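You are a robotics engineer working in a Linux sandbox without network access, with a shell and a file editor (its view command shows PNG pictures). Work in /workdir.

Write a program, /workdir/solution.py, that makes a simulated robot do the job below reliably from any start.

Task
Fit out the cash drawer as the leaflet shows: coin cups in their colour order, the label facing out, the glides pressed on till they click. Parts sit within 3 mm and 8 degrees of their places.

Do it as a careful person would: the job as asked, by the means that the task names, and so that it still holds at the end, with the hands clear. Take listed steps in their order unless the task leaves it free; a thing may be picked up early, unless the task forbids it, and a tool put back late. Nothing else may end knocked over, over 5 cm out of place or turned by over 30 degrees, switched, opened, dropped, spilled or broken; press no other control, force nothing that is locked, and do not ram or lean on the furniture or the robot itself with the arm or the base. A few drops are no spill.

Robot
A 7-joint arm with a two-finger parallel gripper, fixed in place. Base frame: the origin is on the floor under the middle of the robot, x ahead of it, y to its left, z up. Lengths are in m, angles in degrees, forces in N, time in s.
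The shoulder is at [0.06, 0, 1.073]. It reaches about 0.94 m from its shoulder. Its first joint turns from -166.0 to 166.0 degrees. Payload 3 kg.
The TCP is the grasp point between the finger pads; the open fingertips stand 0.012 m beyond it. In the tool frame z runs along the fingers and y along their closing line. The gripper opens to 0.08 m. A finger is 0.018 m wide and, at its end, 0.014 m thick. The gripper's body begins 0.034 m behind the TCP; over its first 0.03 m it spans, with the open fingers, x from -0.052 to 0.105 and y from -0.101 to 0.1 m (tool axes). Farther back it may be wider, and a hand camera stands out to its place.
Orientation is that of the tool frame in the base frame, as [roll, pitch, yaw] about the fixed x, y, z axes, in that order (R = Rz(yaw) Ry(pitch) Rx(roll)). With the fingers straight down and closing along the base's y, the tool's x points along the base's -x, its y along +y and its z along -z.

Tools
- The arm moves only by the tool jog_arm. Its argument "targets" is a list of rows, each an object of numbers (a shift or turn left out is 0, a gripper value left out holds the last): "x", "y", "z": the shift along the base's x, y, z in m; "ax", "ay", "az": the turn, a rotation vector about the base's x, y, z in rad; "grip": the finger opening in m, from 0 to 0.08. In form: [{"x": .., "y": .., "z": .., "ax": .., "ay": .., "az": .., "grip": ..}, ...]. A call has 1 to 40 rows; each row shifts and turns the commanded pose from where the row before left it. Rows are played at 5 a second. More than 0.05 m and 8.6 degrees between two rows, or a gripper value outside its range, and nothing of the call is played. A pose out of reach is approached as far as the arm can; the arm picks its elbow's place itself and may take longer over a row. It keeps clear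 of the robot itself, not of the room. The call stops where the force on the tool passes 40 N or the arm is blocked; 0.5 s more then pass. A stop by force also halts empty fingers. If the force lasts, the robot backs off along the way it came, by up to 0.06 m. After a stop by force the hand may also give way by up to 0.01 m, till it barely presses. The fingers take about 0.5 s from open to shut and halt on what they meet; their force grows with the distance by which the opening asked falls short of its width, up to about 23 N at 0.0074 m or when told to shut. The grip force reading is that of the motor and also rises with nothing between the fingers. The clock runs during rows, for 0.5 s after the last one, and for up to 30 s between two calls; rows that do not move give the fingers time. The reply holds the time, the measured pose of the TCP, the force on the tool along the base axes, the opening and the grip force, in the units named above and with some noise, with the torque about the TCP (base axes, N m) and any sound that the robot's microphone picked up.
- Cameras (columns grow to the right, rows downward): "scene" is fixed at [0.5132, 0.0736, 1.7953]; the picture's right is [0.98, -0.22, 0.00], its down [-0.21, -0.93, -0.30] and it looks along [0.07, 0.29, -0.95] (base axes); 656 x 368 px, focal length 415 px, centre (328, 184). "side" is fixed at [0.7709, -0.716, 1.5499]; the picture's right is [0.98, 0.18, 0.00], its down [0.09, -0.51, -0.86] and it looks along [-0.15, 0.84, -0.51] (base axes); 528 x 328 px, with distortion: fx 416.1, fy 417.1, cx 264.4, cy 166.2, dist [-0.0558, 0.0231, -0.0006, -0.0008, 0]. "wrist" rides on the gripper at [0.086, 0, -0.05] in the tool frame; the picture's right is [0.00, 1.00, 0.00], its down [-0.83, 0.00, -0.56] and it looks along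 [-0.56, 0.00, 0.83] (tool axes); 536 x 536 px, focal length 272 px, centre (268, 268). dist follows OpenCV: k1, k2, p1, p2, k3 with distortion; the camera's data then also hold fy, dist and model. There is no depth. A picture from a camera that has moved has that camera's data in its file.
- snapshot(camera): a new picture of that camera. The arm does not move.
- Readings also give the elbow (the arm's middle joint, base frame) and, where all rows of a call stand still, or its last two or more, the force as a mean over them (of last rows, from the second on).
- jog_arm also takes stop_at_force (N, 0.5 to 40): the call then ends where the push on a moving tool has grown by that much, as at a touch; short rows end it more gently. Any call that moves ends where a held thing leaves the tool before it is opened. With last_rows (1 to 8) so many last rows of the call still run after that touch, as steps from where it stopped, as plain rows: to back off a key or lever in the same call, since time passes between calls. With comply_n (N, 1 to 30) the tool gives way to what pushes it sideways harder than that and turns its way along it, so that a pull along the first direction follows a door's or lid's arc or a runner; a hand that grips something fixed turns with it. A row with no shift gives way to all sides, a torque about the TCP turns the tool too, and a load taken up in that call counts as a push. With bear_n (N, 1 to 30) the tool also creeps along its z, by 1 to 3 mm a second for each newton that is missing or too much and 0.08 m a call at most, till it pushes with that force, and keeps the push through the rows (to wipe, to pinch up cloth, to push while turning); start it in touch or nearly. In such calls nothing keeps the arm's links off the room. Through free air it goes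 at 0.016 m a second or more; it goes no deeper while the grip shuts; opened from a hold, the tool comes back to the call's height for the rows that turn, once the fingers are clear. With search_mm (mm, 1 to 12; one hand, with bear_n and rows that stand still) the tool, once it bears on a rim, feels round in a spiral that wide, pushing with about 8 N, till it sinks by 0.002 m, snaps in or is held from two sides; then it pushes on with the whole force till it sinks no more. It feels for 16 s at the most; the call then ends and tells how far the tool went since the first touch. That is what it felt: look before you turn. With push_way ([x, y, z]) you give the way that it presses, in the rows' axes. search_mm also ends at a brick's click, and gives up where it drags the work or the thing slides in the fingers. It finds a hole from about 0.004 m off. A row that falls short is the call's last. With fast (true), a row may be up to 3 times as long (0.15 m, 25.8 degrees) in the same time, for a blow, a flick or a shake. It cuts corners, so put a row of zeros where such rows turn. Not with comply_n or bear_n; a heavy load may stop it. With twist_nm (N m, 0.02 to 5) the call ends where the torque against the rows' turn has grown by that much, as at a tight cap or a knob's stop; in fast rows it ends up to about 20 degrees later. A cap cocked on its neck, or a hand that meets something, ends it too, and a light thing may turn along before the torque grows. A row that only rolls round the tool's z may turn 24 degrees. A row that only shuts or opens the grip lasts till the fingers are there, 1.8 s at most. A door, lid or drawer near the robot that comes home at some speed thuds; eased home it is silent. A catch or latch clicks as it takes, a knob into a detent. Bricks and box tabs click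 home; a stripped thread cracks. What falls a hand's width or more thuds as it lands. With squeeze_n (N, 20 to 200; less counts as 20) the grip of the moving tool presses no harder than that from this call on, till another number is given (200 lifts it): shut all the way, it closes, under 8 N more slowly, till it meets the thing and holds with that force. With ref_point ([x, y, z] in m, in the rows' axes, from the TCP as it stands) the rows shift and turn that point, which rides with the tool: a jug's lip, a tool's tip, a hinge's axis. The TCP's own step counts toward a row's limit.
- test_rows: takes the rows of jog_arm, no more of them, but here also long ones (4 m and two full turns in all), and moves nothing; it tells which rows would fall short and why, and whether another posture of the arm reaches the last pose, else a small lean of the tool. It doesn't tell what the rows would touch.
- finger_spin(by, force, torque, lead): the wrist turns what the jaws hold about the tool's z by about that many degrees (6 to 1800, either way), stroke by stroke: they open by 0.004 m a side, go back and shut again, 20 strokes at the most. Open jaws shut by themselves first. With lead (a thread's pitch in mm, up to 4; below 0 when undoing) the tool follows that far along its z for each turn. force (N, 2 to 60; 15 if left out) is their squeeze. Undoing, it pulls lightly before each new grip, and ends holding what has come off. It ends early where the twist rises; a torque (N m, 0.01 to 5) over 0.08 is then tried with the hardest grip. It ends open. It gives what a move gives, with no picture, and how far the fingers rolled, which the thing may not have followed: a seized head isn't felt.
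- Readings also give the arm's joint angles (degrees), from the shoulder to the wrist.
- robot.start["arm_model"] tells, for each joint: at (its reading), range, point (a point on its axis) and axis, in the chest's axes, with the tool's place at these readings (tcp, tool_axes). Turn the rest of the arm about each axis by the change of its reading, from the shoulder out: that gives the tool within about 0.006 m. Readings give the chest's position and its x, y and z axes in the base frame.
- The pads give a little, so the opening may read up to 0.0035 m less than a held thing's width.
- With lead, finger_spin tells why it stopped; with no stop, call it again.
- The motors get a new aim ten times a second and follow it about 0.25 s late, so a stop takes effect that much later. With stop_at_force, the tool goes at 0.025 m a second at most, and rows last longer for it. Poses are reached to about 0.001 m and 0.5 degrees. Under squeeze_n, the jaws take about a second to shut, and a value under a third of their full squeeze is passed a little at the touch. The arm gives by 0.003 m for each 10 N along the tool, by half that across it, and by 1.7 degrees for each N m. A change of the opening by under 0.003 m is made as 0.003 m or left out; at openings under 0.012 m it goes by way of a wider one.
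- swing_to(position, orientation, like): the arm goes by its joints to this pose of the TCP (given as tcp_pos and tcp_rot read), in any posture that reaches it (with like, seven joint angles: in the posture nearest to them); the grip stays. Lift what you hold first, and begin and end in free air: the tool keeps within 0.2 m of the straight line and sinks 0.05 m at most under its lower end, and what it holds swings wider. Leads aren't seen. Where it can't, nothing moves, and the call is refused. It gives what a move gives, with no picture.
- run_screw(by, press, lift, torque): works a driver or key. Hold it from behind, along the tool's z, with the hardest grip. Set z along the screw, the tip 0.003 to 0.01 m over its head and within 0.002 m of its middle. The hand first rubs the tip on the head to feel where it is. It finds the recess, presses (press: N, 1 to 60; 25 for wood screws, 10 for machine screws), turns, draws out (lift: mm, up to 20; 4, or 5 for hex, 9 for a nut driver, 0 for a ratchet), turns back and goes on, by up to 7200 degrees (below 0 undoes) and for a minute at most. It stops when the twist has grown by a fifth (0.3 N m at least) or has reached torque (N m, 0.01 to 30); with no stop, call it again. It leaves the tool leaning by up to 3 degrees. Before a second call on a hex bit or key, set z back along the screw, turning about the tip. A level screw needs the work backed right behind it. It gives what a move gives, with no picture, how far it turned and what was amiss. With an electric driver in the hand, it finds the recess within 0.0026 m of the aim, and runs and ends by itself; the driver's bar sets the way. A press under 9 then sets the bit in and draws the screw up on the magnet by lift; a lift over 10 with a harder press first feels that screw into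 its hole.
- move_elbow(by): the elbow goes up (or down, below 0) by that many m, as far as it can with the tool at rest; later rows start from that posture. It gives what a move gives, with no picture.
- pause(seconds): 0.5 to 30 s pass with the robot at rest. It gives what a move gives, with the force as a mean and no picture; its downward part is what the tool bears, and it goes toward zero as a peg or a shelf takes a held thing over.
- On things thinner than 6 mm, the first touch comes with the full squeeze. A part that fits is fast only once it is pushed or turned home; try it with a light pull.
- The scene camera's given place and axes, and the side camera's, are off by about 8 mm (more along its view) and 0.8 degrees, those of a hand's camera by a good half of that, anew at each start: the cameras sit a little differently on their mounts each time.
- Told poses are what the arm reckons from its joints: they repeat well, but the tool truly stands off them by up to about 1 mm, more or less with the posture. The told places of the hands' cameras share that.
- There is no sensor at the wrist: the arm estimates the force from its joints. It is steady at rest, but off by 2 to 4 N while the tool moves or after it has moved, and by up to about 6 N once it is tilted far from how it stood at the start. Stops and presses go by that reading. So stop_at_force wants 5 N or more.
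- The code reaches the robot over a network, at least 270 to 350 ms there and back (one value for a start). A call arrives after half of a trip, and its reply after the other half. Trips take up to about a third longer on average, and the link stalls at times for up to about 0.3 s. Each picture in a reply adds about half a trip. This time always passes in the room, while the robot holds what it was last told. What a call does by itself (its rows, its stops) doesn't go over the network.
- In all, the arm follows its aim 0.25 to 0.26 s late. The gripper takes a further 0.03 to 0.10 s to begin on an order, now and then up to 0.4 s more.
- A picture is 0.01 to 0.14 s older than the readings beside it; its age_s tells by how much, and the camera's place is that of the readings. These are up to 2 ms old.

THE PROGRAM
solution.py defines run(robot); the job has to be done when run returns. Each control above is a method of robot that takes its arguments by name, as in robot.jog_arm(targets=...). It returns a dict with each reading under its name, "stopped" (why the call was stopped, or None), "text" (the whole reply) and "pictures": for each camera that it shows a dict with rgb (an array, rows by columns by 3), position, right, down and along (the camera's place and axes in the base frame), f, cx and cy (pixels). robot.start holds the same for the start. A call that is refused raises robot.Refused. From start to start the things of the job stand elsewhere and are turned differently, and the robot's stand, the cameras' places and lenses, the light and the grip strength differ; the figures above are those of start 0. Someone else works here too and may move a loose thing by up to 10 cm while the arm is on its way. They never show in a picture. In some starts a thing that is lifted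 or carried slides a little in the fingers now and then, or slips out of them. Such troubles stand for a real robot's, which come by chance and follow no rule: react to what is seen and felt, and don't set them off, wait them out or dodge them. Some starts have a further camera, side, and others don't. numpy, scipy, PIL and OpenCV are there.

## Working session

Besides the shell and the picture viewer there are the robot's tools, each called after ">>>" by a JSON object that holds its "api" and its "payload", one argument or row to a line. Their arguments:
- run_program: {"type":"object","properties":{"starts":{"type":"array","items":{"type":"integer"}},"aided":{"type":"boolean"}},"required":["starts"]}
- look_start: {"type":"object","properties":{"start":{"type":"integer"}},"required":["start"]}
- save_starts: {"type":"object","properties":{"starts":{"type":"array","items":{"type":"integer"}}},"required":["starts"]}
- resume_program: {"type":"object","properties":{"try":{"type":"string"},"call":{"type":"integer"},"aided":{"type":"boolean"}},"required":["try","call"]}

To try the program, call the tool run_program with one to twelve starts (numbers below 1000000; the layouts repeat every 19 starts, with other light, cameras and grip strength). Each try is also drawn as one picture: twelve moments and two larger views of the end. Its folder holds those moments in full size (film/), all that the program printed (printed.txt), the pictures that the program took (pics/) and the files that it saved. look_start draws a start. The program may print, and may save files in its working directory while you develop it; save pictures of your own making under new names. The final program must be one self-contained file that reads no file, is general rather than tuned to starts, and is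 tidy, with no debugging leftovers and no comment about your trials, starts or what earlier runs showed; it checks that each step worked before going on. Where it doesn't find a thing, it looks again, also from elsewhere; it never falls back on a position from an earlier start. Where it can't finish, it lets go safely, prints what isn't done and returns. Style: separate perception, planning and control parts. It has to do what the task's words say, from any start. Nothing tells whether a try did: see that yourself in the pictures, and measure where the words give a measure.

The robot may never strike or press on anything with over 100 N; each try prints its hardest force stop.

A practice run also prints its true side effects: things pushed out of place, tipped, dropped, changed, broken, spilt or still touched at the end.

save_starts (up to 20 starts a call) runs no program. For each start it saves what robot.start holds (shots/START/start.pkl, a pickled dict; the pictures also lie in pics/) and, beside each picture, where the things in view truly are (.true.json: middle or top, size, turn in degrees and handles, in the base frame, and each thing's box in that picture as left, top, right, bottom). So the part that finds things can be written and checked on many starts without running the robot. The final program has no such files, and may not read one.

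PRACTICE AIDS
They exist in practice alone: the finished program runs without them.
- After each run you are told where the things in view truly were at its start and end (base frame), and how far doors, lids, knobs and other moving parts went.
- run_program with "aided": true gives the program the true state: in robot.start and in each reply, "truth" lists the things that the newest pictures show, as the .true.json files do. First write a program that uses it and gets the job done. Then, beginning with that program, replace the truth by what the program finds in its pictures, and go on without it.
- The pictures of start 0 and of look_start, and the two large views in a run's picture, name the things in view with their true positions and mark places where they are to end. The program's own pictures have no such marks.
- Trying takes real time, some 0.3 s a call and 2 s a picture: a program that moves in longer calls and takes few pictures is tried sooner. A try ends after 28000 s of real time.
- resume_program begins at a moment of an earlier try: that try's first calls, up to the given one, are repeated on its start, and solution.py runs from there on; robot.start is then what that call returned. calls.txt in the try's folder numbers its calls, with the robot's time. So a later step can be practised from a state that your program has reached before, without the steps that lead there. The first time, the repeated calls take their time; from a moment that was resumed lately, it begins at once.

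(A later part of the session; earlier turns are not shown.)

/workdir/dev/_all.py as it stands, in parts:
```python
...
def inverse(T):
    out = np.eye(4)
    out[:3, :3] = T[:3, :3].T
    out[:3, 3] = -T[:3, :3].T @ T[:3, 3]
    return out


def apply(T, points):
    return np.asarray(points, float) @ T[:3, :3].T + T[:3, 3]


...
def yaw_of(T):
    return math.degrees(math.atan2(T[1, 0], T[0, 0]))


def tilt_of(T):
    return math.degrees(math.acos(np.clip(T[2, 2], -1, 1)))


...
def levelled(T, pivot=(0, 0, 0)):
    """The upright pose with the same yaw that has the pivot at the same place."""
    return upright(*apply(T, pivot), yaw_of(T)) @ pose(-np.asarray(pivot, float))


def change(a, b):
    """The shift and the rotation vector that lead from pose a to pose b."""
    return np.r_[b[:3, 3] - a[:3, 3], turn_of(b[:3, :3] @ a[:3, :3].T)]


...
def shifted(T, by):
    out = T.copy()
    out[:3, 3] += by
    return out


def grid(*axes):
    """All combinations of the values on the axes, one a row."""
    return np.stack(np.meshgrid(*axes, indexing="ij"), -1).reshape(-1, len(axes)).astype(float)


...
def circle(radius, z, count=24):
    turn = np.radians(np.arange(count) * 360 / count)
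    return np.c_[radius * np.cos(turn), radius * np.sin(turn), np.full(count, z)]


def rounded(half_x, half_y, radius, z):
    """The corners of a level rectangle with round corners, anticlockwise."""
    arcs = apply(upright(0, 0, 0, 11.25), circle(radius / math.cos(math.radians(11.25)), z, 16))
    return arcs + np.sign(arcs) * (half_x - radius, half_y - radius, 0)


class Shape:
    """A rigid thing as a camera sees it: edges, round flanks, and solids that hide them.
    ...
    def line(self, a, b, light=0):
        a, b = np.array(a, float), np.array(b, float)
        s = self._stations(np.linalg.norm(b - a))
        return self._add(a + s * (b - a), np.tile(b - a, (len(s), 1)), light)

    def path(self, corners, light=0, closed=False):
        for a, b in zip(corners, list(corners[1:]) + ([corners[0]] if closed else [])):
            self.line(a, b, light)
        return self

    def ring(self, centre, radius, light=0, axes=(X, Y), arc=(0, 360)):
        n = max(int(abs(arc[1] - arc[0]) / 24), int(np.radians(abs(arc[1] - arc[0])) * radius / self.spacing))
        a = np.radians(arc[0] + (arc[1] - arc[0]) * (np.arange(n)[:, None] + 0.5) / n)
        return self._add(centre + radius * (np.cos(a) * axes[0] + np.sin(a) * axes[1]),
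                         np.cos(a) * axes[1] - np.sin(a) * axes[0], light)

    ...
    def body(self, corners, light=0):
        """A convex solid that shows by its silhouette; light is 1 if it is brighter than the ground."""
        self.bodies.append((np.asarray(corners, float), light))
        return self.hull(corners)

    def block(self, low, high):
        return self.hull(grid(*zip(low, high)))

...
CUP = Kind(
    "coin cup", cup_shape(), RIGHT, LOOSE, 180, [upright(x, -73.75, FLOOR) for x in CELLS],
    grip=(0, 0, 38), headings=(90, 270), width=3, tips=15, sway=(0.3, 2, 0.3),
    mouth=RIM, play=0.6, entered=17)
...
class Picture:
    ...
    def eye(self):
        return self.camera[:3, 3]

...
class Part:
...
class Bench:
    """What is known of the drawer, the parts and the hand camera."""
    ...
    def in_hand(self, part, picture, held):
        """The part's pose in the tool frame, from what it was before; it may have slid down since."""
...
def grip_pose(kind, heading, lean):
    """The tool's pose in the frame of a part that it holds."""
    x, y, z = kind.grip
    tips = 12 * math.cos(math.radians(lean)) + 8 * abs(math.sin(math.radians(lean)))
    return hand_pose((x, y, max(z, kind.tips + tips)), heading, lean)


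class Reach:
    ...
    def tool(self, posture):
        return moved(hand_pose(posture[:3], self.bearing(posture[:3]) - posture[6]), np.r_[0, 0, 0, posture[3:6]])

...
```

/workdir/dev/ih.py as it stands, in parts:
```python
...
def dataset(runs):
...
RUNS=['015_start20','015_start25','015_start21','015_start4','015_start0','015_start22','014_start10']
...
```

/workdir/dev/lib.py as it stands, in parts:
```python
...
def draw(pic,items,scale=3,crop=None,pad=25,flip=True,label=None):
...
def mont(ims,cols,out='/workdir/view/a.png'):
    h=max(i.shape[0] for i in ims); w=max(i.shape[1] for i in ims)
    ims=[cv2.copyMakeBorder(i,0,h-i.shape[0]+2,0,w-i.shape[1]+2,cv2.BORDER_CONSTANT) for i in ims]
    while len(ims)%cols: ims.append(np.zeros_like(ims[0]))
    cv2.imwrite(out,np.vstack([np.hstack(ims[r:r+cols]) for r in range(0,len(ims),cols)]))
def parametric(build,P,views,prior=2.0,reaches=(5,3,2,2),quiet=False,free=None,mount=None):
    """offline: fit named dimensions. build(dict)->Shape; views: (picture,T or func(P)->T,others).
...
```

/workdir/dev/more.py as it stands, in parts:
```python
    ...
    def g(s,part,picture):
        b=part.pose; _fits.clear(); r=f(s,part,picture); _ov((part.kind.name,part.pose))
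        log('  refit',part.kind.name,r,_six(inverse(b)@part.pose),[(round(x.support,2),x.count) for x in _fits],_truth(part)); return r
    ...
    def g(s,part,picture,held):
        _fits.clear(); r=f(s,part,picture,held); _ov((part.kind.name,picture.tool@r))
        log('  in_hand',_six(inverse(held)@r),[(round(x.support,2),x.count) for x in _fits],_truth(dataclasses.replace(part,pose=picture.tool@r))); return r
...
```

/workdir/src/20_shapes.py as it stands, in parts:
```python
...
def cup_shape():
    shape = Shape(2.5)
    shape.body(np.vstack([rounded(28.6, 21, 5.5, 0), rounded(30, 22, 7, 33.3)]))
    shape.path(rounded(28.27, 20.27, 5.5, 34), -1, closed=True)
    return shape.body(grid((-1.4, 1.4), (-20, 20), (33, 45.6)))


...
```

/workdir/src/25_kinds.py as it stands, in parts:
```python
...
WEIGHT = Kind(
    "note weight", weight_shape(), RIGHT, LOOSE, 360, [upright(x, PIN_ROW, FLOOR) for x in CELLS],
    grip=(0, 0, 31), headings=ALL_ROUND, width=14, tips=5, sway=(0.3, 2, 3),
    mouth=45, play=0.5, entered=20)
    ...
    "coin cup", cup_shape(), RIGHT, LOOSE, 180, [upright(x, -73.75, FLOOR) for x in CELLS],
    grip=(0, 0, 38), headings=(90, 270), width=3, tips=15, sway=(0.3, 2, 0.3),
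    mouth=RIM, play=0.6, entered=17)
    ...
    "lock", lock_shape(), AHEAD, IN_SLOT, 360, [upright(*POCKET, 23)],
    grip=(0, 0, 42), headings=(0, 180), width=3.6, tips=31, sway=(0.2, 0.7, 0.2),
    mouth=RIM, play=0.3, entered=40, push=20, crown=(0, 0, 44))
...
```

View /workdir/view/a.png

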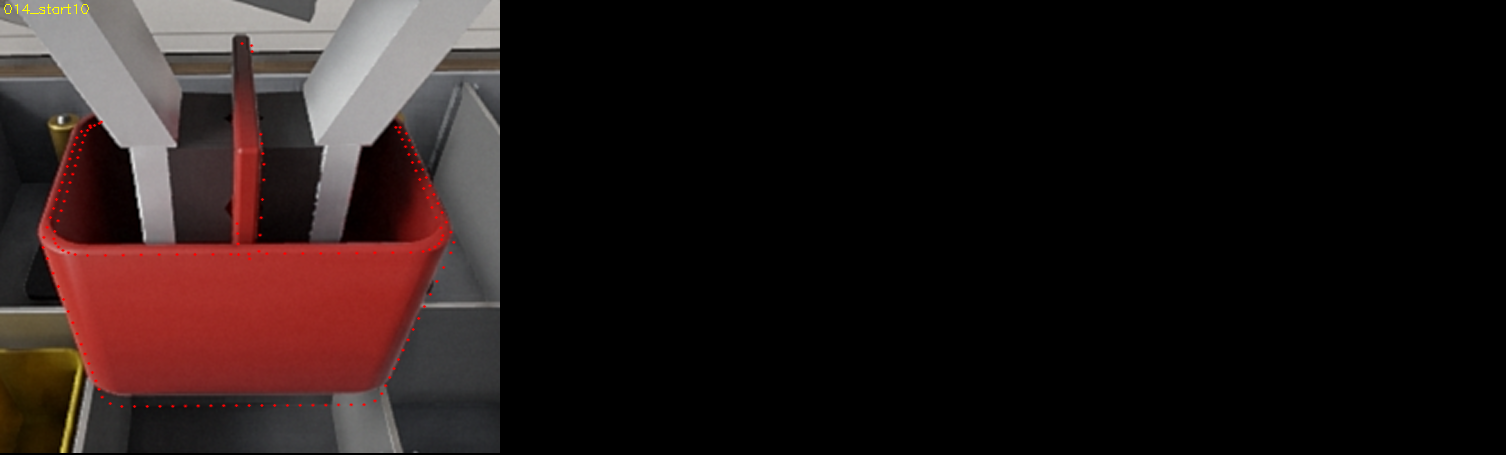

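```bash
cd /workdir && cat > dev/ih3.py <<'E'
from ih import *
views=[];ims=[]
for run,i,k,p,held,last,R in dataset(RUNS[2:]):
    if k is not CUP: continue
    q,T1=last
    if tilt_of(p.tool)<177: continue
    T=p.tool@held; G=apply(T,CUP.grip); N=p.tool@inverse(grip_pose(CUP,90,0)); N=shifted(N,G-apply(N,CUP.grip))
    views.append((p,N,[])); views.append((q,T1,[]))
def build(g):
    s=Shape(2.5)
    s.body(np.vstack([rounded(g.fx,g.fy,5.5,0.7),rounded(g.tx,g.ty,7,g.tz)]))
    s.path(rounded(g.ix,g.iy,5.5,g.iz),-1,closed=True)
    return s.body(grid((-1.4,1.4),(-g.ly,g.ly),(33,g.lz)))
for p,_,_ in views: p.told=p.camera
P=parametric(build,dict(fx=28.6,fy=21,tx=30,ty=22,tz=33.3,ix=28.27,iy=20.27,iz=34,ly=20,lz=45.6),views,prior=1.0,free=(0.6,0.02),mount=dict(M=np.eye(4),sd=(.001,.001)),reaches=(5,3,2,2,1.5))
sh=build(type('g',(),P))
mont([draw(p,[(sh,T)],scale=480) for p,T,_ in (views[0],views[10],views[20],views[1],views[11],views[21])],3)
E
python dev/ih3.py
```

```text
fx=29.98 fy=20.81 tx=29.92 ty=22.01 tz=33.47 ix=28.29 iy=20.19 iz=33.61 ly=18.83(0.2) lz=45.80(0.2) | med 0.23
```

View /workdir/view/a.png

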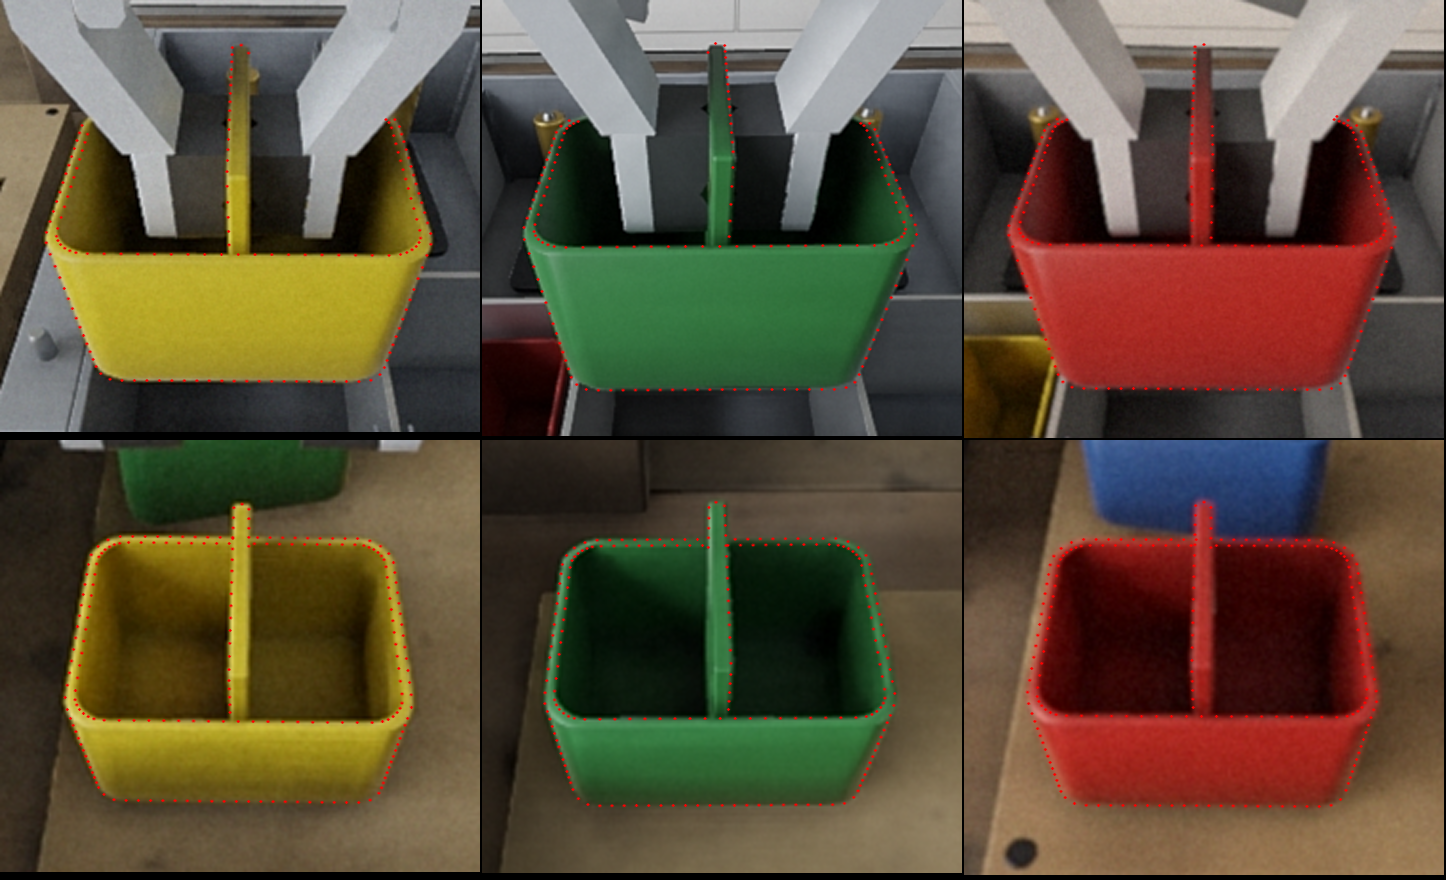

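```bash
cd /workdir && python - <<'E'
def sub(f,a,b):
    s=open(f).read(); assert s.count(a)==1,(f,a,s.count(a)); open(f,'w').write(s.replace(a,b))
f='src/20_shapes.py'
sub(f,'np.vstack([rounded(28.6, 21, 5.5, 0), rounded(30, 22, 7, 33.3)])','np.vstack([rounded(28.3, 20.3, 5.3, 0.2), rounded(30, 22, 7, 2.8), rounded(30, 22, 7, 33.4)])')
sub(f,'rounded(28.27, 20.27, 5.5, 34)','rounded(28.27, 20.23, 5.5, 33.65)')
sub(f,'grid((-1.4, 1.4), (-20, 20), (33, 45.6))','grid((-1.4, 1.4), (-19, 19), (33, 45.7))')
sub('src/25_kinds.py','tips=31,','tips=32.5,')
sub('src/25_kinds.py','tips=15, sway=(0.3, 2, 0.3)','tips=15, sway=(0.3, 0.7, 0.3)')
E
cat > dev/ih3.py <<'E'
from ih import *
views=[];out=collections.defaultdict(list)
B=Bench.__new__(Bench)
for run,i,k,p,held,last,R in dataset(RUNS[2:]):
    if k not in (CUP,WEIGHT): continue
    q,T1=last
    if tilt_of(p.tool)<177: continue
    T=p.tool@held; G=apply(T,k.grip); h=round(yaw_of(inverse(held))+180,-1)%360
    N=p.tool@inverse(grip_pose(k,h,0)); N=shifted(N,G-apply(N,k.grip))
    k.sway=(.3,2,k.sway[2])
    r=B.in_hand(Part(k,N),p,inverse(p.tool)@N); out[k.name].append(np.r_[change(inverse(p.tool)@N,r),h])
    if k is WEIGHT: views.append((p,levelled(T,k.grip),[])); views.append((q,T1,[]))
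for n,v in out.items(): v=np.array(v); print(n,v.mean(0),v.std(0))
def build(g):
    shape = Shape(2.0)
    shape.ring(g.h * Z, g.b, -1).body(np.vstack([circle(g.r, 2), circle(g.r, g.h1), circle(6.2, g.h)]))
    shape.ring(2 * Z, g.e, -1, arc=(0, 180)).line((-10, -g.l, 2), (10, -g.l, 2), -1)
    shape.line((g.w, -70, 2), (g.w0, 0, 2), -1).line((-g.w0, 0, 2), (-g.w, -70, 2), -1)
    return shape.block((-11, -76, 0), (11, 7, 2))
for p,_,_ in views: p.told=p.camera
P=parametric(build,dict(h=37,b=3.15,r=7,h1=36.2,e=11.3,l=76.3,w=15,w0=11.3),views,prior=1.0,free=(0.6,0.02),mount=dict(M=np.eye(4),sd=(.001,.001)),reaches=(5,3,2,2,1.5))
sh=build(type('g',(),P))
mont([draw(p,[(sh,T)],scale=480) for p,T,_ in (views[0],views[10],views[20],views[1],views[11],views[21])],3)
E
python dev/ih3.py
```

```text
note weight [-0.92 -0.01 -0.11 -0.03 -1.79 -0.08 90.  ] [0.73 0.18 0.24 0.11 1.   0.58 0.  ]
coin cup [ -0.05  -0.03  -0.    -0.01  -0.09   0.02 132.86] [ 0.47  0.2   0.18  0.2   0.22  0.16 76.67]
h=37.02 b=3.28 r=7.02 h1=36.63 e=11.08 l=76.11 w=14.95 w0=11.08 | med 0.31
```

View /workdir/view/a.png

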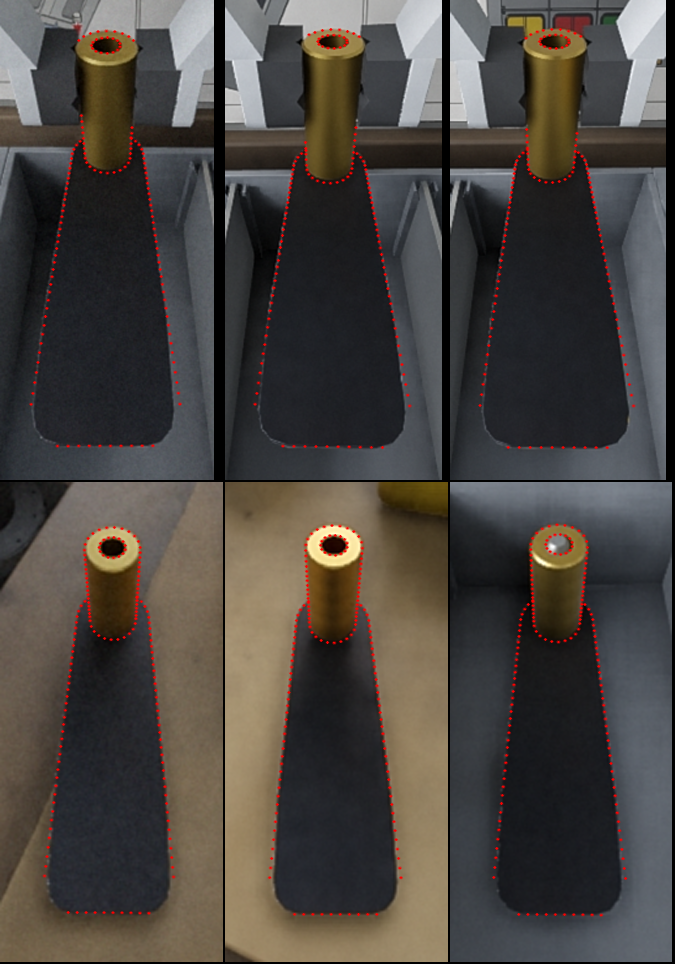

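```bash
cd /workdir && ls && wc -l src/*.py && cat dev/build.sh
```

```text
dev
pics
runs
shots
solution.py
src
start0
view
   24 src/00_head.py
  233 src/10_geometry.py
  144 src/20_shapes.py
   84 src/25_kinds.py
  185 src/30_pictures.py
   59 src/35_search.py
   53 src/40_drawer.py
   56 src/45_colours.py
  149 src/50_bench.py
  154 src/60_planning.py
   63 src/70_arm.py
  163 src/75_hand.py
  163 src/80_job.py
 1530 total
#!/bin/bash
# build.sh [final]
cd /workdir
python - "$@" <<'P'
import glob,sys
s='\n\n'.join(open(f).read().rstrip('\n')+'\n' for f in sorted(glob.glob('src/[0-9]*.py')))
if 'final' not in sys.argv:
    import os
    h=open('dev/hooks.py').read()
    s+=h.replace('#MORE',open('dev/more.py').read() if os.path.exists('dev/more.py') else '')
    for f in sys.argv[1:]: s+='\n'+open(f).read()
compile(s,'solution.py','exec'); open('solution.py','w').write(s); print(len(s.split('\n')),'lines')
P
```

```bash
cd /workdir && cat src/00_head.py src/10_geometry.py src/20_shapes.py src/25_kinds.py
```

```text
"""Fits out the cash drawer as its leaflet shows.

The program has four parts: the shapes of the things, perception (finding those shapes in
pictures), planning (grasps that the arm can reach and that touch nothing) and control (the arm
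and the steps of the job).
"""

import collections
import contextlib
import dataclasses
import functools
import itertools
import math

import cv2
import numpy as np
from scipy.ndimage import map_coordinates
from scipy.optimize import least_squares
from scipy.spatial import ConvexHull
from scipy.spatial.transform import Rotation


class Setback(Exception):
    """A step did not work."""
# ----------------------------------------------------------------------------
# Geometry helpers.  Lengths are in mm, angles in degrees, poses are 4x4.
# ----------------------------------------------------------------------------

X, Y, Z = np.eye(3)


def pose(position=(0, 0, 0), turn=(0, 0, 0)):
    """A pose from a position and a rotation vector."""
    T = np.eye(4)
    T[:3, :3] = cv2.Rodrigues(np.radians(np.asarray(turn, float)))[0]
    T[:3, 3] = position
    return T


def upright(x, y, z, yaw=0.0):
    return pose((x, y, z), (0, 0, yaw))


def offset(six):
    return pose(six[:3], six[3:6])


def inverse(T):
    out = np.eye(4)
    out[:3, :3] = T[:3, :3].T
    out[:3, 3] = -T[:3, :3].T @ T[:3, 3]
    return out


def apply(T, points):
    return np.asarray(points, float) @ T[:3, :3].T + T[:3, 3]


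def turn_of(R):
    """The rotation vector of a rotation matrix or pose."""
    return Rotation.from_matrix(R[:3, :3]).as_rotvec(degrees=True)


def yaw_of(T):
    return math.degrees(math.atan2(T[1, 0], T[0, 0]))


def tilt_of(T):
    return math.degrees(math.acos(np.clip(T[2, 2], -1, 1)))


def about(pivot, six):
    """A shift and a turn about the pivot."""
    return pose(pivot) @ offset(six) @ pose(-np.asarray(pivot, float))


def levelled(T, pivot=(0, 0, 0)):
    """The upright pose with the same yaw that has the pivot at the same place."""
    return upright(*apply(T, pivot), yaw_of(T)) @ pose(-np.asarray(pivot, float))


def change(a, b):
    """The shift and the rotation vector that lead from pose a to pose b."""
    return np.r_[b[:3, 3] - a[:3, 3], turn_of(b[:3, :3] @ a[:3, :3].T)]


def steps(a, b, length, angle=7.0):
    """Poses on the straight way from a to b, no more than that length and angle apart."""
    way = change(a, b)
    count = max(1, math.ceil(max(np.linalg.norm(way[:3]) / length, np.linalg.norm(way[3:]) / angle)))
    return [moved(a, way * (i + 1) / count) for i in range(count)]


def moved(T, six):
    """The pose shifted and turned about its own origin, along the base's axes."""
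    out = offset(six) @ T
    out[:3, 3] = T[:3, 3] + six[:3]
    return out


def wrap(angle, period=360.0):
    return (angle + period / 2) % period - period / 2


def unit(v):
    v = np.asarray(v, float)
    return v / np.maximum(np.linalg.norm(v, axis=-1, keepdims=True), 1e-12)


def shifted(T, by):
    out = T.copy()
    out[:3, 3] += by
    return out


def grid(*axes):
    """All combinations of the values on the axes, one a row."""
    return np.stack(np.meshgrid(*axes, indexing="ij"), -1).reshape(-1, len(axes)).astype(float)


def span(half, step):
    n = int(round(half / step))
    return np.arange(-n, n + 1) * step


def circle(radius, z, count=24):
    turn = np.radians(np.arange(count) * 360 / count)
    return np.c_[radius * np.cos(turn), radius * np.sin(turn), np.full(count, z)]


def rounded(half_x, half_y, radius, z):
    """The corners of a level rectangle with round corners, anticlockwise."""
    arcs = apply(upright(0, 0, 0, 11.25), circle(radius / math.cos(math.radians(11.25)), z, 16))
    return arcs + np.sign(arcs) * (half_x - radius, half_y - radius, 0)


class Shape:
    """A rigid thing as a camera sees it: edges, round flanks, and solids that hide them.

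    An edge's light is 1 where its left side is the brighter one, -1 where its right side is,
    and 0 where either may be.
    """

    def __init__(self, spacing=2.0):
        self.spacing = spacing
        self.points = np.zeros((0, 3))
        self.tangents = np.zeros((0, 3))
        self.lights = np.zeros(0)
        self.flanks = []
        self.bodies = []
        self.solids = []
        self.corners = []
        self.margin = 0.7

    def _add(self, points, tangents, light):
        self.lights = np.r_[self.lights, np.full(len(points), light)]
        self.points = np.vstack([self.points, points])
        self.tangents = np.vstack([self.tangents, unit(tangents)])
        return self

    def _stations(self, length):
        n = max(2, int(length / self.spacing))
        return (np.arange(n)[:, None] + 0.5) / n

    def line(self, a, b, light=0):
        a, b = np.array(a, float), np.array(b, float)
        s = self._stations(np.linalg.norm(b - a))
        return self._add(a + s * (b - a), np.tile(b - a, (len(s), 1)), light)

    def path(self, corners, light=0, closed=False):
        for a, b in zip(corners, list(corners[1:]) + ([corners[0]] if closed else [])):
            self.line(a, b, light)
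        return self

    def ring(self, centre, radius, light=0, axes=(X, Y), arc=(0, 360)):
        n = max(int(abs(arc[1] - arc[0]) / 24), int(np.radians(abs(arc[1] - arc[0])) * radius / self.spacing))
        a = np.radians(arc[0] + (arc[1] - arc[0]) * (np.arange(n)[:, None] + 0.5) / n)
        return self._add(centre + radius * (np.cos(a) * axes[0] + np.sin(a) * axes[1]),
                         np.cos(a) * axes[1] - np.sin(a) * axes[0], light)

    def flank(self, a, b, radius, light=0, radius_b=None):
        """The two outlines of a cylinder or cone from a to b; light is 1 if it is brighter than the ground."""
        self.flanks.append((np.array(a, float), np.array(b, float), radius, radius_b or radius, light))
        return self

    def hull(self, corners):
        self.solids.append(np.unique(ConvexHull(corners).equations.round(6), axis=0))
        self.corners.append(np.asarray(corners, float))
        return self

    def body(self, corners, light=0):
        """A convex solid that shows by its silhouette; light is 1 if it is brighter than the ground."""
        self.bodies.append((np.asarray(corners, float), light))
        return self.hull(corners)

    def block(self, low, high):
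        return self.hull(grid(*zip(low, high)))

    def rod(self, a, b, radius):
        a, b = np.array(a, float), np.array(b, float)
        side = np.linalg.svd((b - a)[None])[2][1:]
        rim = circle(radius, 0, 12)[:, :2] @ side
        return self.hull(np.vstack([a + rim, b + rim]))

    def box(self, low, high):
        """A solid block with all its edges."""
        corners = grid(*zip(low, high))
        for i, j in itertools.combinations(range(8), 2):
            if np.count_nonzero(corners[i] != corners[j]) == 1:
                self.line(corners[i], corners[j])
        return self.block(low, high)

    def hides(self, points, eye, margin=-0.3):
        """Which points have one of the solids, grown by margin, between them and the eye."""
        hidden = np.zeros(len(points), bool)
        for planes in self.solids:
            at_point = points @ planes[:, :3].T + planes[:, 3] - margin
            at_eye = planes[:, :3] @ eye + planes[:, 3] - margin
            cross = at_point / np.where(at_point == at_eye, 1e-9, at_point - at_eye)
            enter = np.where(at_point > 0, np.where(at_eye > 0, 2, cross), 0).max(1)
            leave = np.where((at_point <= 0) & (at_eye > 0), cross, 1).min(1)
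            hidden |= enter < leave
        return hidden

    def distance(self, points):
        """About how far the nearest of the points is from the solids; below zero inside them."""
        return min((points @ planes[:, :3].T + planes[:, 3]).max(1).min() for planes in self.solids)

    def outline(self, eye):
        """Points, tangents and lights of all that shows from the eye."""
        points, tangents, lights = [self.points], [self.tangents], [self.lights]
        for a, b, ra, rb, light in self.flanks:
            axis = unit(b - a)
            across = (eye - a) - axis * ((eye - a) @ axis)
            cos = max(ra, rb) / max(np.linalg.norm(across), 1e-6)
            s = self._stations(np.linalg.norm(b - a))
            for side in (-1, 1) if cos < 0.8 else ():
                out = cos * unit(across) + side * math.sqrt(1 - cos ** 2) * np.cross(axis, unit(across))
                start, run = a + ra * out, b - a + (rb - ra) * out
                points.append(start + s * run)
                tangents.append(np.tile(unit(run), (len(s), 1)))
                lights.append(np.full(len(s), side * light))
        for corners, light in self.bodies:
            ahead = unit(corners.mean(0) - eye)
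            right = np.linalg.svd(ahead[None])[2][1]
            local = (corners - eye) @ np.c_[right, np.cross(right, ahead), ahead]
            rim = corners[cv2.convexHull((local[:, :2] / local[:, 2:]).astype(np.float32), returnPoints=False)[:, 0]]
            runs = np.roll(rim, -1, 0) - rim
            ends = np.cumsum(np.linalg.norm(runs, axis=1))
            s = self._stations(ends[-1])[:, 0] * ends[-1]
            side = np.searchsorted(ends, s)
            points.append(rim[side] + runs[side] - (ends[side] - s)[:, None] * unit(runs[side]))
            tangents.append(unit(runs[side]))
            lights.append(np.full(len(s), light))
        points, tangents, lights = np.vstack(points), np.vstack(tangents), np.concatenate(lights)
        shown = ~self.hides(points, eye)
        return points[shown], tangents[shown], lights[shown]
# ----------------------------------------------------------------------------
# The shapes of the things
#
# The drawer's frame lies on the table under the middle of its tray: x to the right, y to the
# rear.  A part's frame lies at the middle of its foot and has the drawer's axes once it is fitted.
# ----------------------------------------------------------------------------

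RIM, FLOOR, FRONT = 53.0, 6.0, -121.85
CELLS = (-108.0, -36.0, 36.0, 108.0)
CROSS_GUIDES, LONG_GUIDE, PIN_ROW = (-72.0, 0.0, 72.0), -46.75, 84.0
POCKET, HOLDER, SOCKETS = (89.95, -110.8), (-91.9, -123.6), (0.0, -128.2)
STUDS = [(x, y) for y in (80.1, -76.8) for x in (-155.1, 155.1)]


def drawer_shape():
    shape = Shape(2.5)
    x, y, (px, py), hx = 143.35, 99.77, POCKET, HOLDER[0]
    shape.line((-148, FRONT, RIM), (px - 9, FRONT, RIM), 1).line((px + 9, FRONT, RIM), (148, FRONT, RIM), 1)
    shape.line((-140, -y, RIM), (140, -y, RIM), -1).line((-140, y, RIM), (140, y, RIM), 1)
    shape.line((-140, 102.95, RIM), (140, 102.95, RIM), -1).line((-140, FRONT, 3.3), (140, FRONT, 3.3), 1)
    shape.path([(px + a, py + b, RIM) for a, b in
                ((-6.6, -7.4), (-15.4, -7.4), (-15.4, 7.4), (15.4, 7.4), (15.4, -7.4), (6.6, -7.4))], 1)
    shape.block((-152, FRONT, 0), (152, -y, RIM)).block((-146, y, 0), (146, 103, RIM))
    for side in (-1, 1):
        shape.line((side * 164, -97, 52.85), (side * 164, 98, 52.85), side)
        shape.line((side * x, -97, RIM), (side * x, 97, RIM), -side)
        shape.line((side * 152.1, -120, RIM), (side * 152.1, -102, RIM), side)
        shape.line((px + side * 6.6, FRONT, 37), (px + side * 6.6, FRONT, 52))
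        shape.block((side * x, -y, 0), (side * 164, 103, 52.85))
        socket = np.array([side * 32, SOCKETS[1], 0])
        shape.ring(socket + 37.15 * Z, 3.2, -1).flank(socket + 16 * Z, socket + 33 * Z, 6.7)
        shape.rod(socket + 14 * Z, socket + 36.5 * Z, 6.6)
        shape.line((hx + side * 28.2, -128.4, 17), (hx + side * 28.2, -128.4, 42))
        shape.line((hx + side * 22.75, -128.4, 20), (hx + side * 22.75, -128.4, 40))
        shape.block((hx + side * 22.75, -128.4, 15.4), (hx + side * 28.2, FRONT, 41))
        for wall in (-1, 1):
            shape.line((side * 138, LONG_GUIDE + wall * 1.3, 10), (side * 138, LONG_GUIDE + wall * 1.3, 42), wall * side)
            for guide in CROSS_GUIDES:
                shape.line((guide + wall * 1.3, side * 95, 10), (guide + wall * 1.3, side * 95, 42), -wall * side)
    for cell in CELLS:
        shape.flank((cell, PIN_ROW, 14), (cell, PIN_ROW, 40), 2.95)
    for stud in STUDS:
        shape.flank((*stud, 54), (*stud, 59), 2.4).rod((*stud, RIM), (*stud, 61), 2.3)
    return shape


def leaflet_shape():
    """The room that the leaflet and its stand take up behind the drawer."""
    return Shape().hull([(x, y, z) for x in (-225, 225) for y, z in ((128, 0), (132, 40), (277, 322), (330, 0))])


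def divider_shape(half, slots=()):
    shape = Shape(2.0)
    cuts = [-half] + [slot + side * 3.8 for slot in slots for side in (-1, 1)] + [half]
    for a, b in zip(cuts[::2], cuts[1::2]):
        shape.line((a + 1, -1, 44), (b - 1, -1, 44), 1).line((a + 1, 1, 44), (b - 1, 1, 44), -1)
    for x, y in grid((-half, half), (-1, 1)):
        shape.line((x, y, 20), (x, y, 43))
    return shape.block((-half, -1, 0), (half, 1, 44))


def plate_ends(length, height):
    """The two ends of a plate's bright top edge."""
    shape = Shape(0.25)
    for side in (-1, 1):
        shape.line((side * length / 2, -0.6, height), (side * length / 2, 0.6, height), side)
    return shape


def weight_shape():
    shape = Shape(2.0)
    shape.ring(37 * Z, 3.15, -1).body(np.vstack([circle(7, 2), circle(7, 36.2), circle(6.2, 37)]))
    shape.ring(2 * Z, 11.3, -1, arc=(0, 180)).line((-10, -76.3, 2), (10, -76.3, 2), -1)
    shape.line((15, -70, 2), (11.3, 0, 2), -1).line((-11.3, 0, 2), (-15, -70, 2), -1)
    return shape.block((-11, -76, 0), (11, 7, 2))


def cup_shape():
    shape = Shape(2.5)
    shape.body(np.vstack([rounded(28.3, 20.3, 5.3, 0.2), rounded(30, 22, 7, 2.8), rounded(30, 22, 7, 33.4)]))
    shape.path(rounded(28.27, 20.23, 5.5, 33.65), -1, closed=True)
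    return shape.body(grid((-1.4, 1.4), (-19, 19), (33, 45.7)))


def lock_shape():
    shape = Shape(1.5)
    shape.path([(-15, -7, 30), (15, -7, 30), (15, 7, 30), (-15, 7, 30)], closed=True).block((-15, -7, 0), (15, 7, 30))
    for x, y in grid((-15, 15), (-7, 7)):
        shape.line((x, y, 12), (x, y, 29))
    shape.box((-7.8, -1.8, 30), (7.8, 1.8, 44))
    return shape.body(apply(pose((0, -7, 18.45), (90, 0, 0)), np.vstack([circle(5.9, 0), circle(5.9, 4.6), circle(5, 5.5)])))


def label_shape():
    shape = Shape(1.5)
    shape.line((-24, -1, 38), (24, -1, 38), 1).line((-24, 1, 38), (24, 1, 38), -1)
    for x, y in grid((-25, 25), (-1, 1)):
        shape.line((x, y, 12), (x, y, 37))
    return shape.block((-25, -1, 0), (25, 1, 38))


def pull_shape():
    """The pull's frame lies midway between the tips of its pins."""
    shape = Shape(1.5)
    for x in (-32, 32):
        shape.ring((x, 0, 29.25), 3.95).flank((x, 0, 21), (x, 0, 27.5), 5.4).rod((x, 0, 20), (x, 0, 28.5), 5.3)
        shape.flank((x, 0, 12), (x, 0, 19), 2.95).rod((x, 0, 0), (x, 0, 20), 2.9)
        shape.flank((x, -7, 24.25), (x, -19, 24.25), 3.9).rod((x, 0, 24.25), (x, -24, 24.25), 3.8)
    return shape.flank((-24, -26.1, 24.25), (24, -26.1, 24.25), 3.9).rod((-30, -26.1, 24.25), (30, -26.1, 24.25), 3.8)


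def glide_shape():
    return Shape(1.5).ring(12 * Z, 6.85).body(np.vstack([circle(8, 0), circle(8, 10.7), circle(6.85, 12)]))


def finger_shape(opening):
    """The two fingers, in the tool frame."""
    shape, gap = Shape(), opening / 2
    shape.margin = 0.0
    for side in (-1, 1):
        shape.block((-10, side * (gap - 0.3), -10), (10, side * (gap + 14.5), 12))
        shape.hull(np.vstack([grid((-10.5, 10.5), side * (gap + np.array([5, 15.5])), [-6]),
                              grid((-12, 12), side * (gap + np.array([13, 27])), [-24]),
                              grid((-12, 12), side * (gap + np.array([13, 29])), [-40])]))
    return shape


@functools.cache
def hand_points(opening):
    """Points on the hand wherever it could come to touch something, in the tool frame."""
    def skin(low, high, step=6.0):
        points = grid(*(np.linspace(a, b, max(2, math.ceil(abs(b - a) / step) + 1)) for a, b in zip(low, high)))
        return points[((points == low) | (points == high)).any(1)]

    gap = opening / 2
    fingers = np.vstack([skin((-9, gap, -6), (9, gap + 14, 12))]
                        + [skin((-11, gap + out - 8, z), (11, gap + out, z - 0.1))
                           for out, z in ((17, -11), (20.5, -16), (24, -21), (27, -26))])
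    return np.vstack([fingers, fingers * (1, -1, 1), skin((-23, -101, -40), (23, 101, -34)),
                      skin((68, -17, -85), (105, 17, -44)), skin((-52, -60, -85), (-30, 60, -42), 8),
                      skin((-45, -104, -150), (35, 104, -60), 25), skin((-55, -55, -300), (55, 55, -150), 40)])


DRAWER, LEAFLET = drawer_shape(), leaflet_shape()
@dataclasses.dataclass(eq=False)
class Kind:
    """A kind of part: how it looks, where the kit keeps it, how it is held and how it is fitted."""

    name: str
    shape: Shape
    store: tuple         # the side of the drawer on which its board lies: x0, x1, y0, y1
    levels: tuple        # the heights at which its foot may stand
    period: float        # the turn after which it is the same again; 0 if it is round
    places: list         # its places in the drawer
    grip: tuple          # the point by which it is held
    headings: tuple      # the ways that the hand may face there
    width: float         # its width between the fingers
    tips: float          # the fingertips stay above this height on it
    sway: tuple          # how far it may be turned in the hand, about the tool's axes
    mouth: float         # the height of its foot at which it enters its place
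    play: float          # how well it has to be lined up there
    entered: float       # the height of its foot below which it may be let go
    push: float = 0.0    # the force with which it is pressed home; 0 if it just stands there
    crown: tuple = ()    # the point at which it is pressed
    sag: float = 0.0     # how far it leans about its x on its board
    lowest: float = 0.0  # the height of its foot at which the fingers come down on the drawer

    @property
    def corners(self):
        return np.vstack(self.shape.corners)

    @property
    def size(self):
        return np.ptp(self.corners, axis=0)

    @property
    def opening(self):
        return min(80.0, max(self.width + 10, 15))

    @property
    def is_plate(self):
        return self.size[1] < 3

    @property
    def is_long(self):
        return self.size[0] > 150

    def grasped(self, opening):
        return max(0.35 * self.width, self.width - 4) < opening < self.width + 2


LEFT, RIGHT, AHEAD = (-480, -170, -270, 170), (175, 440, -270, 150), (-170, 170, -250, -145)
IN_SLOT, LOOSE, ALL_ROUND = (5,), (0, 6, 12, 18), tuple(range(0, 360, 10))
SLOT_DEPTH = 13.0

LONG_DIVIDER = Kind(
    "long divider", divider_shape(142, CROSS_GUIDES), LEFT, IN_SLOT, 180, [upright(0, LONG_GUIDE, FLOOR)],
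    grip=(0, 0, 36), headings=(0, 180), width=2, tips=16, sway=(0.15, 0.3, 0.1),
    mouth=RIM, play=0.5, entered=17, push=10, crown=(36, 0, 44))
CROSS_DIVIDER = Kind(
    "cross divider", divider_shape(99), LEFT, IN_SLOT, 360, [upright(x, 0, FLOOR, 90) for x in CROSS_GUIDES],
    grip=(-20, 0, 36), headings=(0,), width=2, tips=16, sway=(0.15, 0.3, 0.1),
    mouth=RIM, play=0.5, entered=17, push=10, crown=(0, 0, 44))
WEIGHT = Kind(
    "note weight", weight_shape(), RIGHT, LOOSE, 360, [upright(x, PIN_ROW, FLOOR) for x in CELLS],
    grip=(0, 0, 31), headings=ALL_ROUND, width=14, tips=5, sway=(0.3, 2, 3),
    mouth=45, play=0.5, entered=20)
CUP = Kind(
    "coin cup", cup_shape(), RIGHT, LOOSE, 180, [upright(x, -73.75, FLOOR) for x in CELLS],
    grip=(0, 0, 38), headings=(90, 270), width=3, tips=15, sway=(0.3, 0.7, 0.3),
    mouth=RIM, play=0.6, entered=17)
LOCK = Kind(
    "lock", lock_shape(), AHEAD, IN_SLOT, 360, [upright(*POCKET, 23)],
    grip=(0, 0, 42), headings=(0, 180), width=3.6, tips=32.5, sway=(0.2, 0.7, 0.2),
    mouth=RIM, play=0.3, entered=40, push=20, crown=(0, 0, 44))
LABEL = Kind(
    "label", label_shape(), AHEAD, IN_SLOT, 360, [upright(*HOLDER, 18.6)],
    grip=(0, 0, 35), headings=(0, 180), width=2, tips=20, sway=(0.2, 0.5, 0.2),
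    mouth=RIM, play=0.35, entered=35.5, push=10, crown=(0, 0, 38), lowest=RIM + 13.5 - 35)
PULL = Kind(
    "pull", pull_shape(), AHEAD, IN_SLOT, 360, [upright(*SOCKETS, 17.15)],
    grip=(0, -16.5, 25), headings=(90,), width=71.8, tips=14.5, sway=(1, 2, 0.5),
    mouth=37.2, play=0.4, entered=28, push=20, crown=(0, -6, 29.25), sag=3)
GLIDE = Kind(
    "glide", glide_shape(), LEFT, LOOSE, 0, [upright(*stud, RIM) for stud in STUDS],
    grip=(0, 0, 12), headings=ALL_ROUND, width=16, tips=1.3, sway=(0.3, 1.5, 0.01),
    mouth=61, play=0.45, entered=57.5, push=32, crown=(0, 0, 12))
KINDS = (LONG_DIVIDER, CROSS_DIVIDER, WEIGHT, CUP, LOCK, LABEL, PULL, GLIDE)
```

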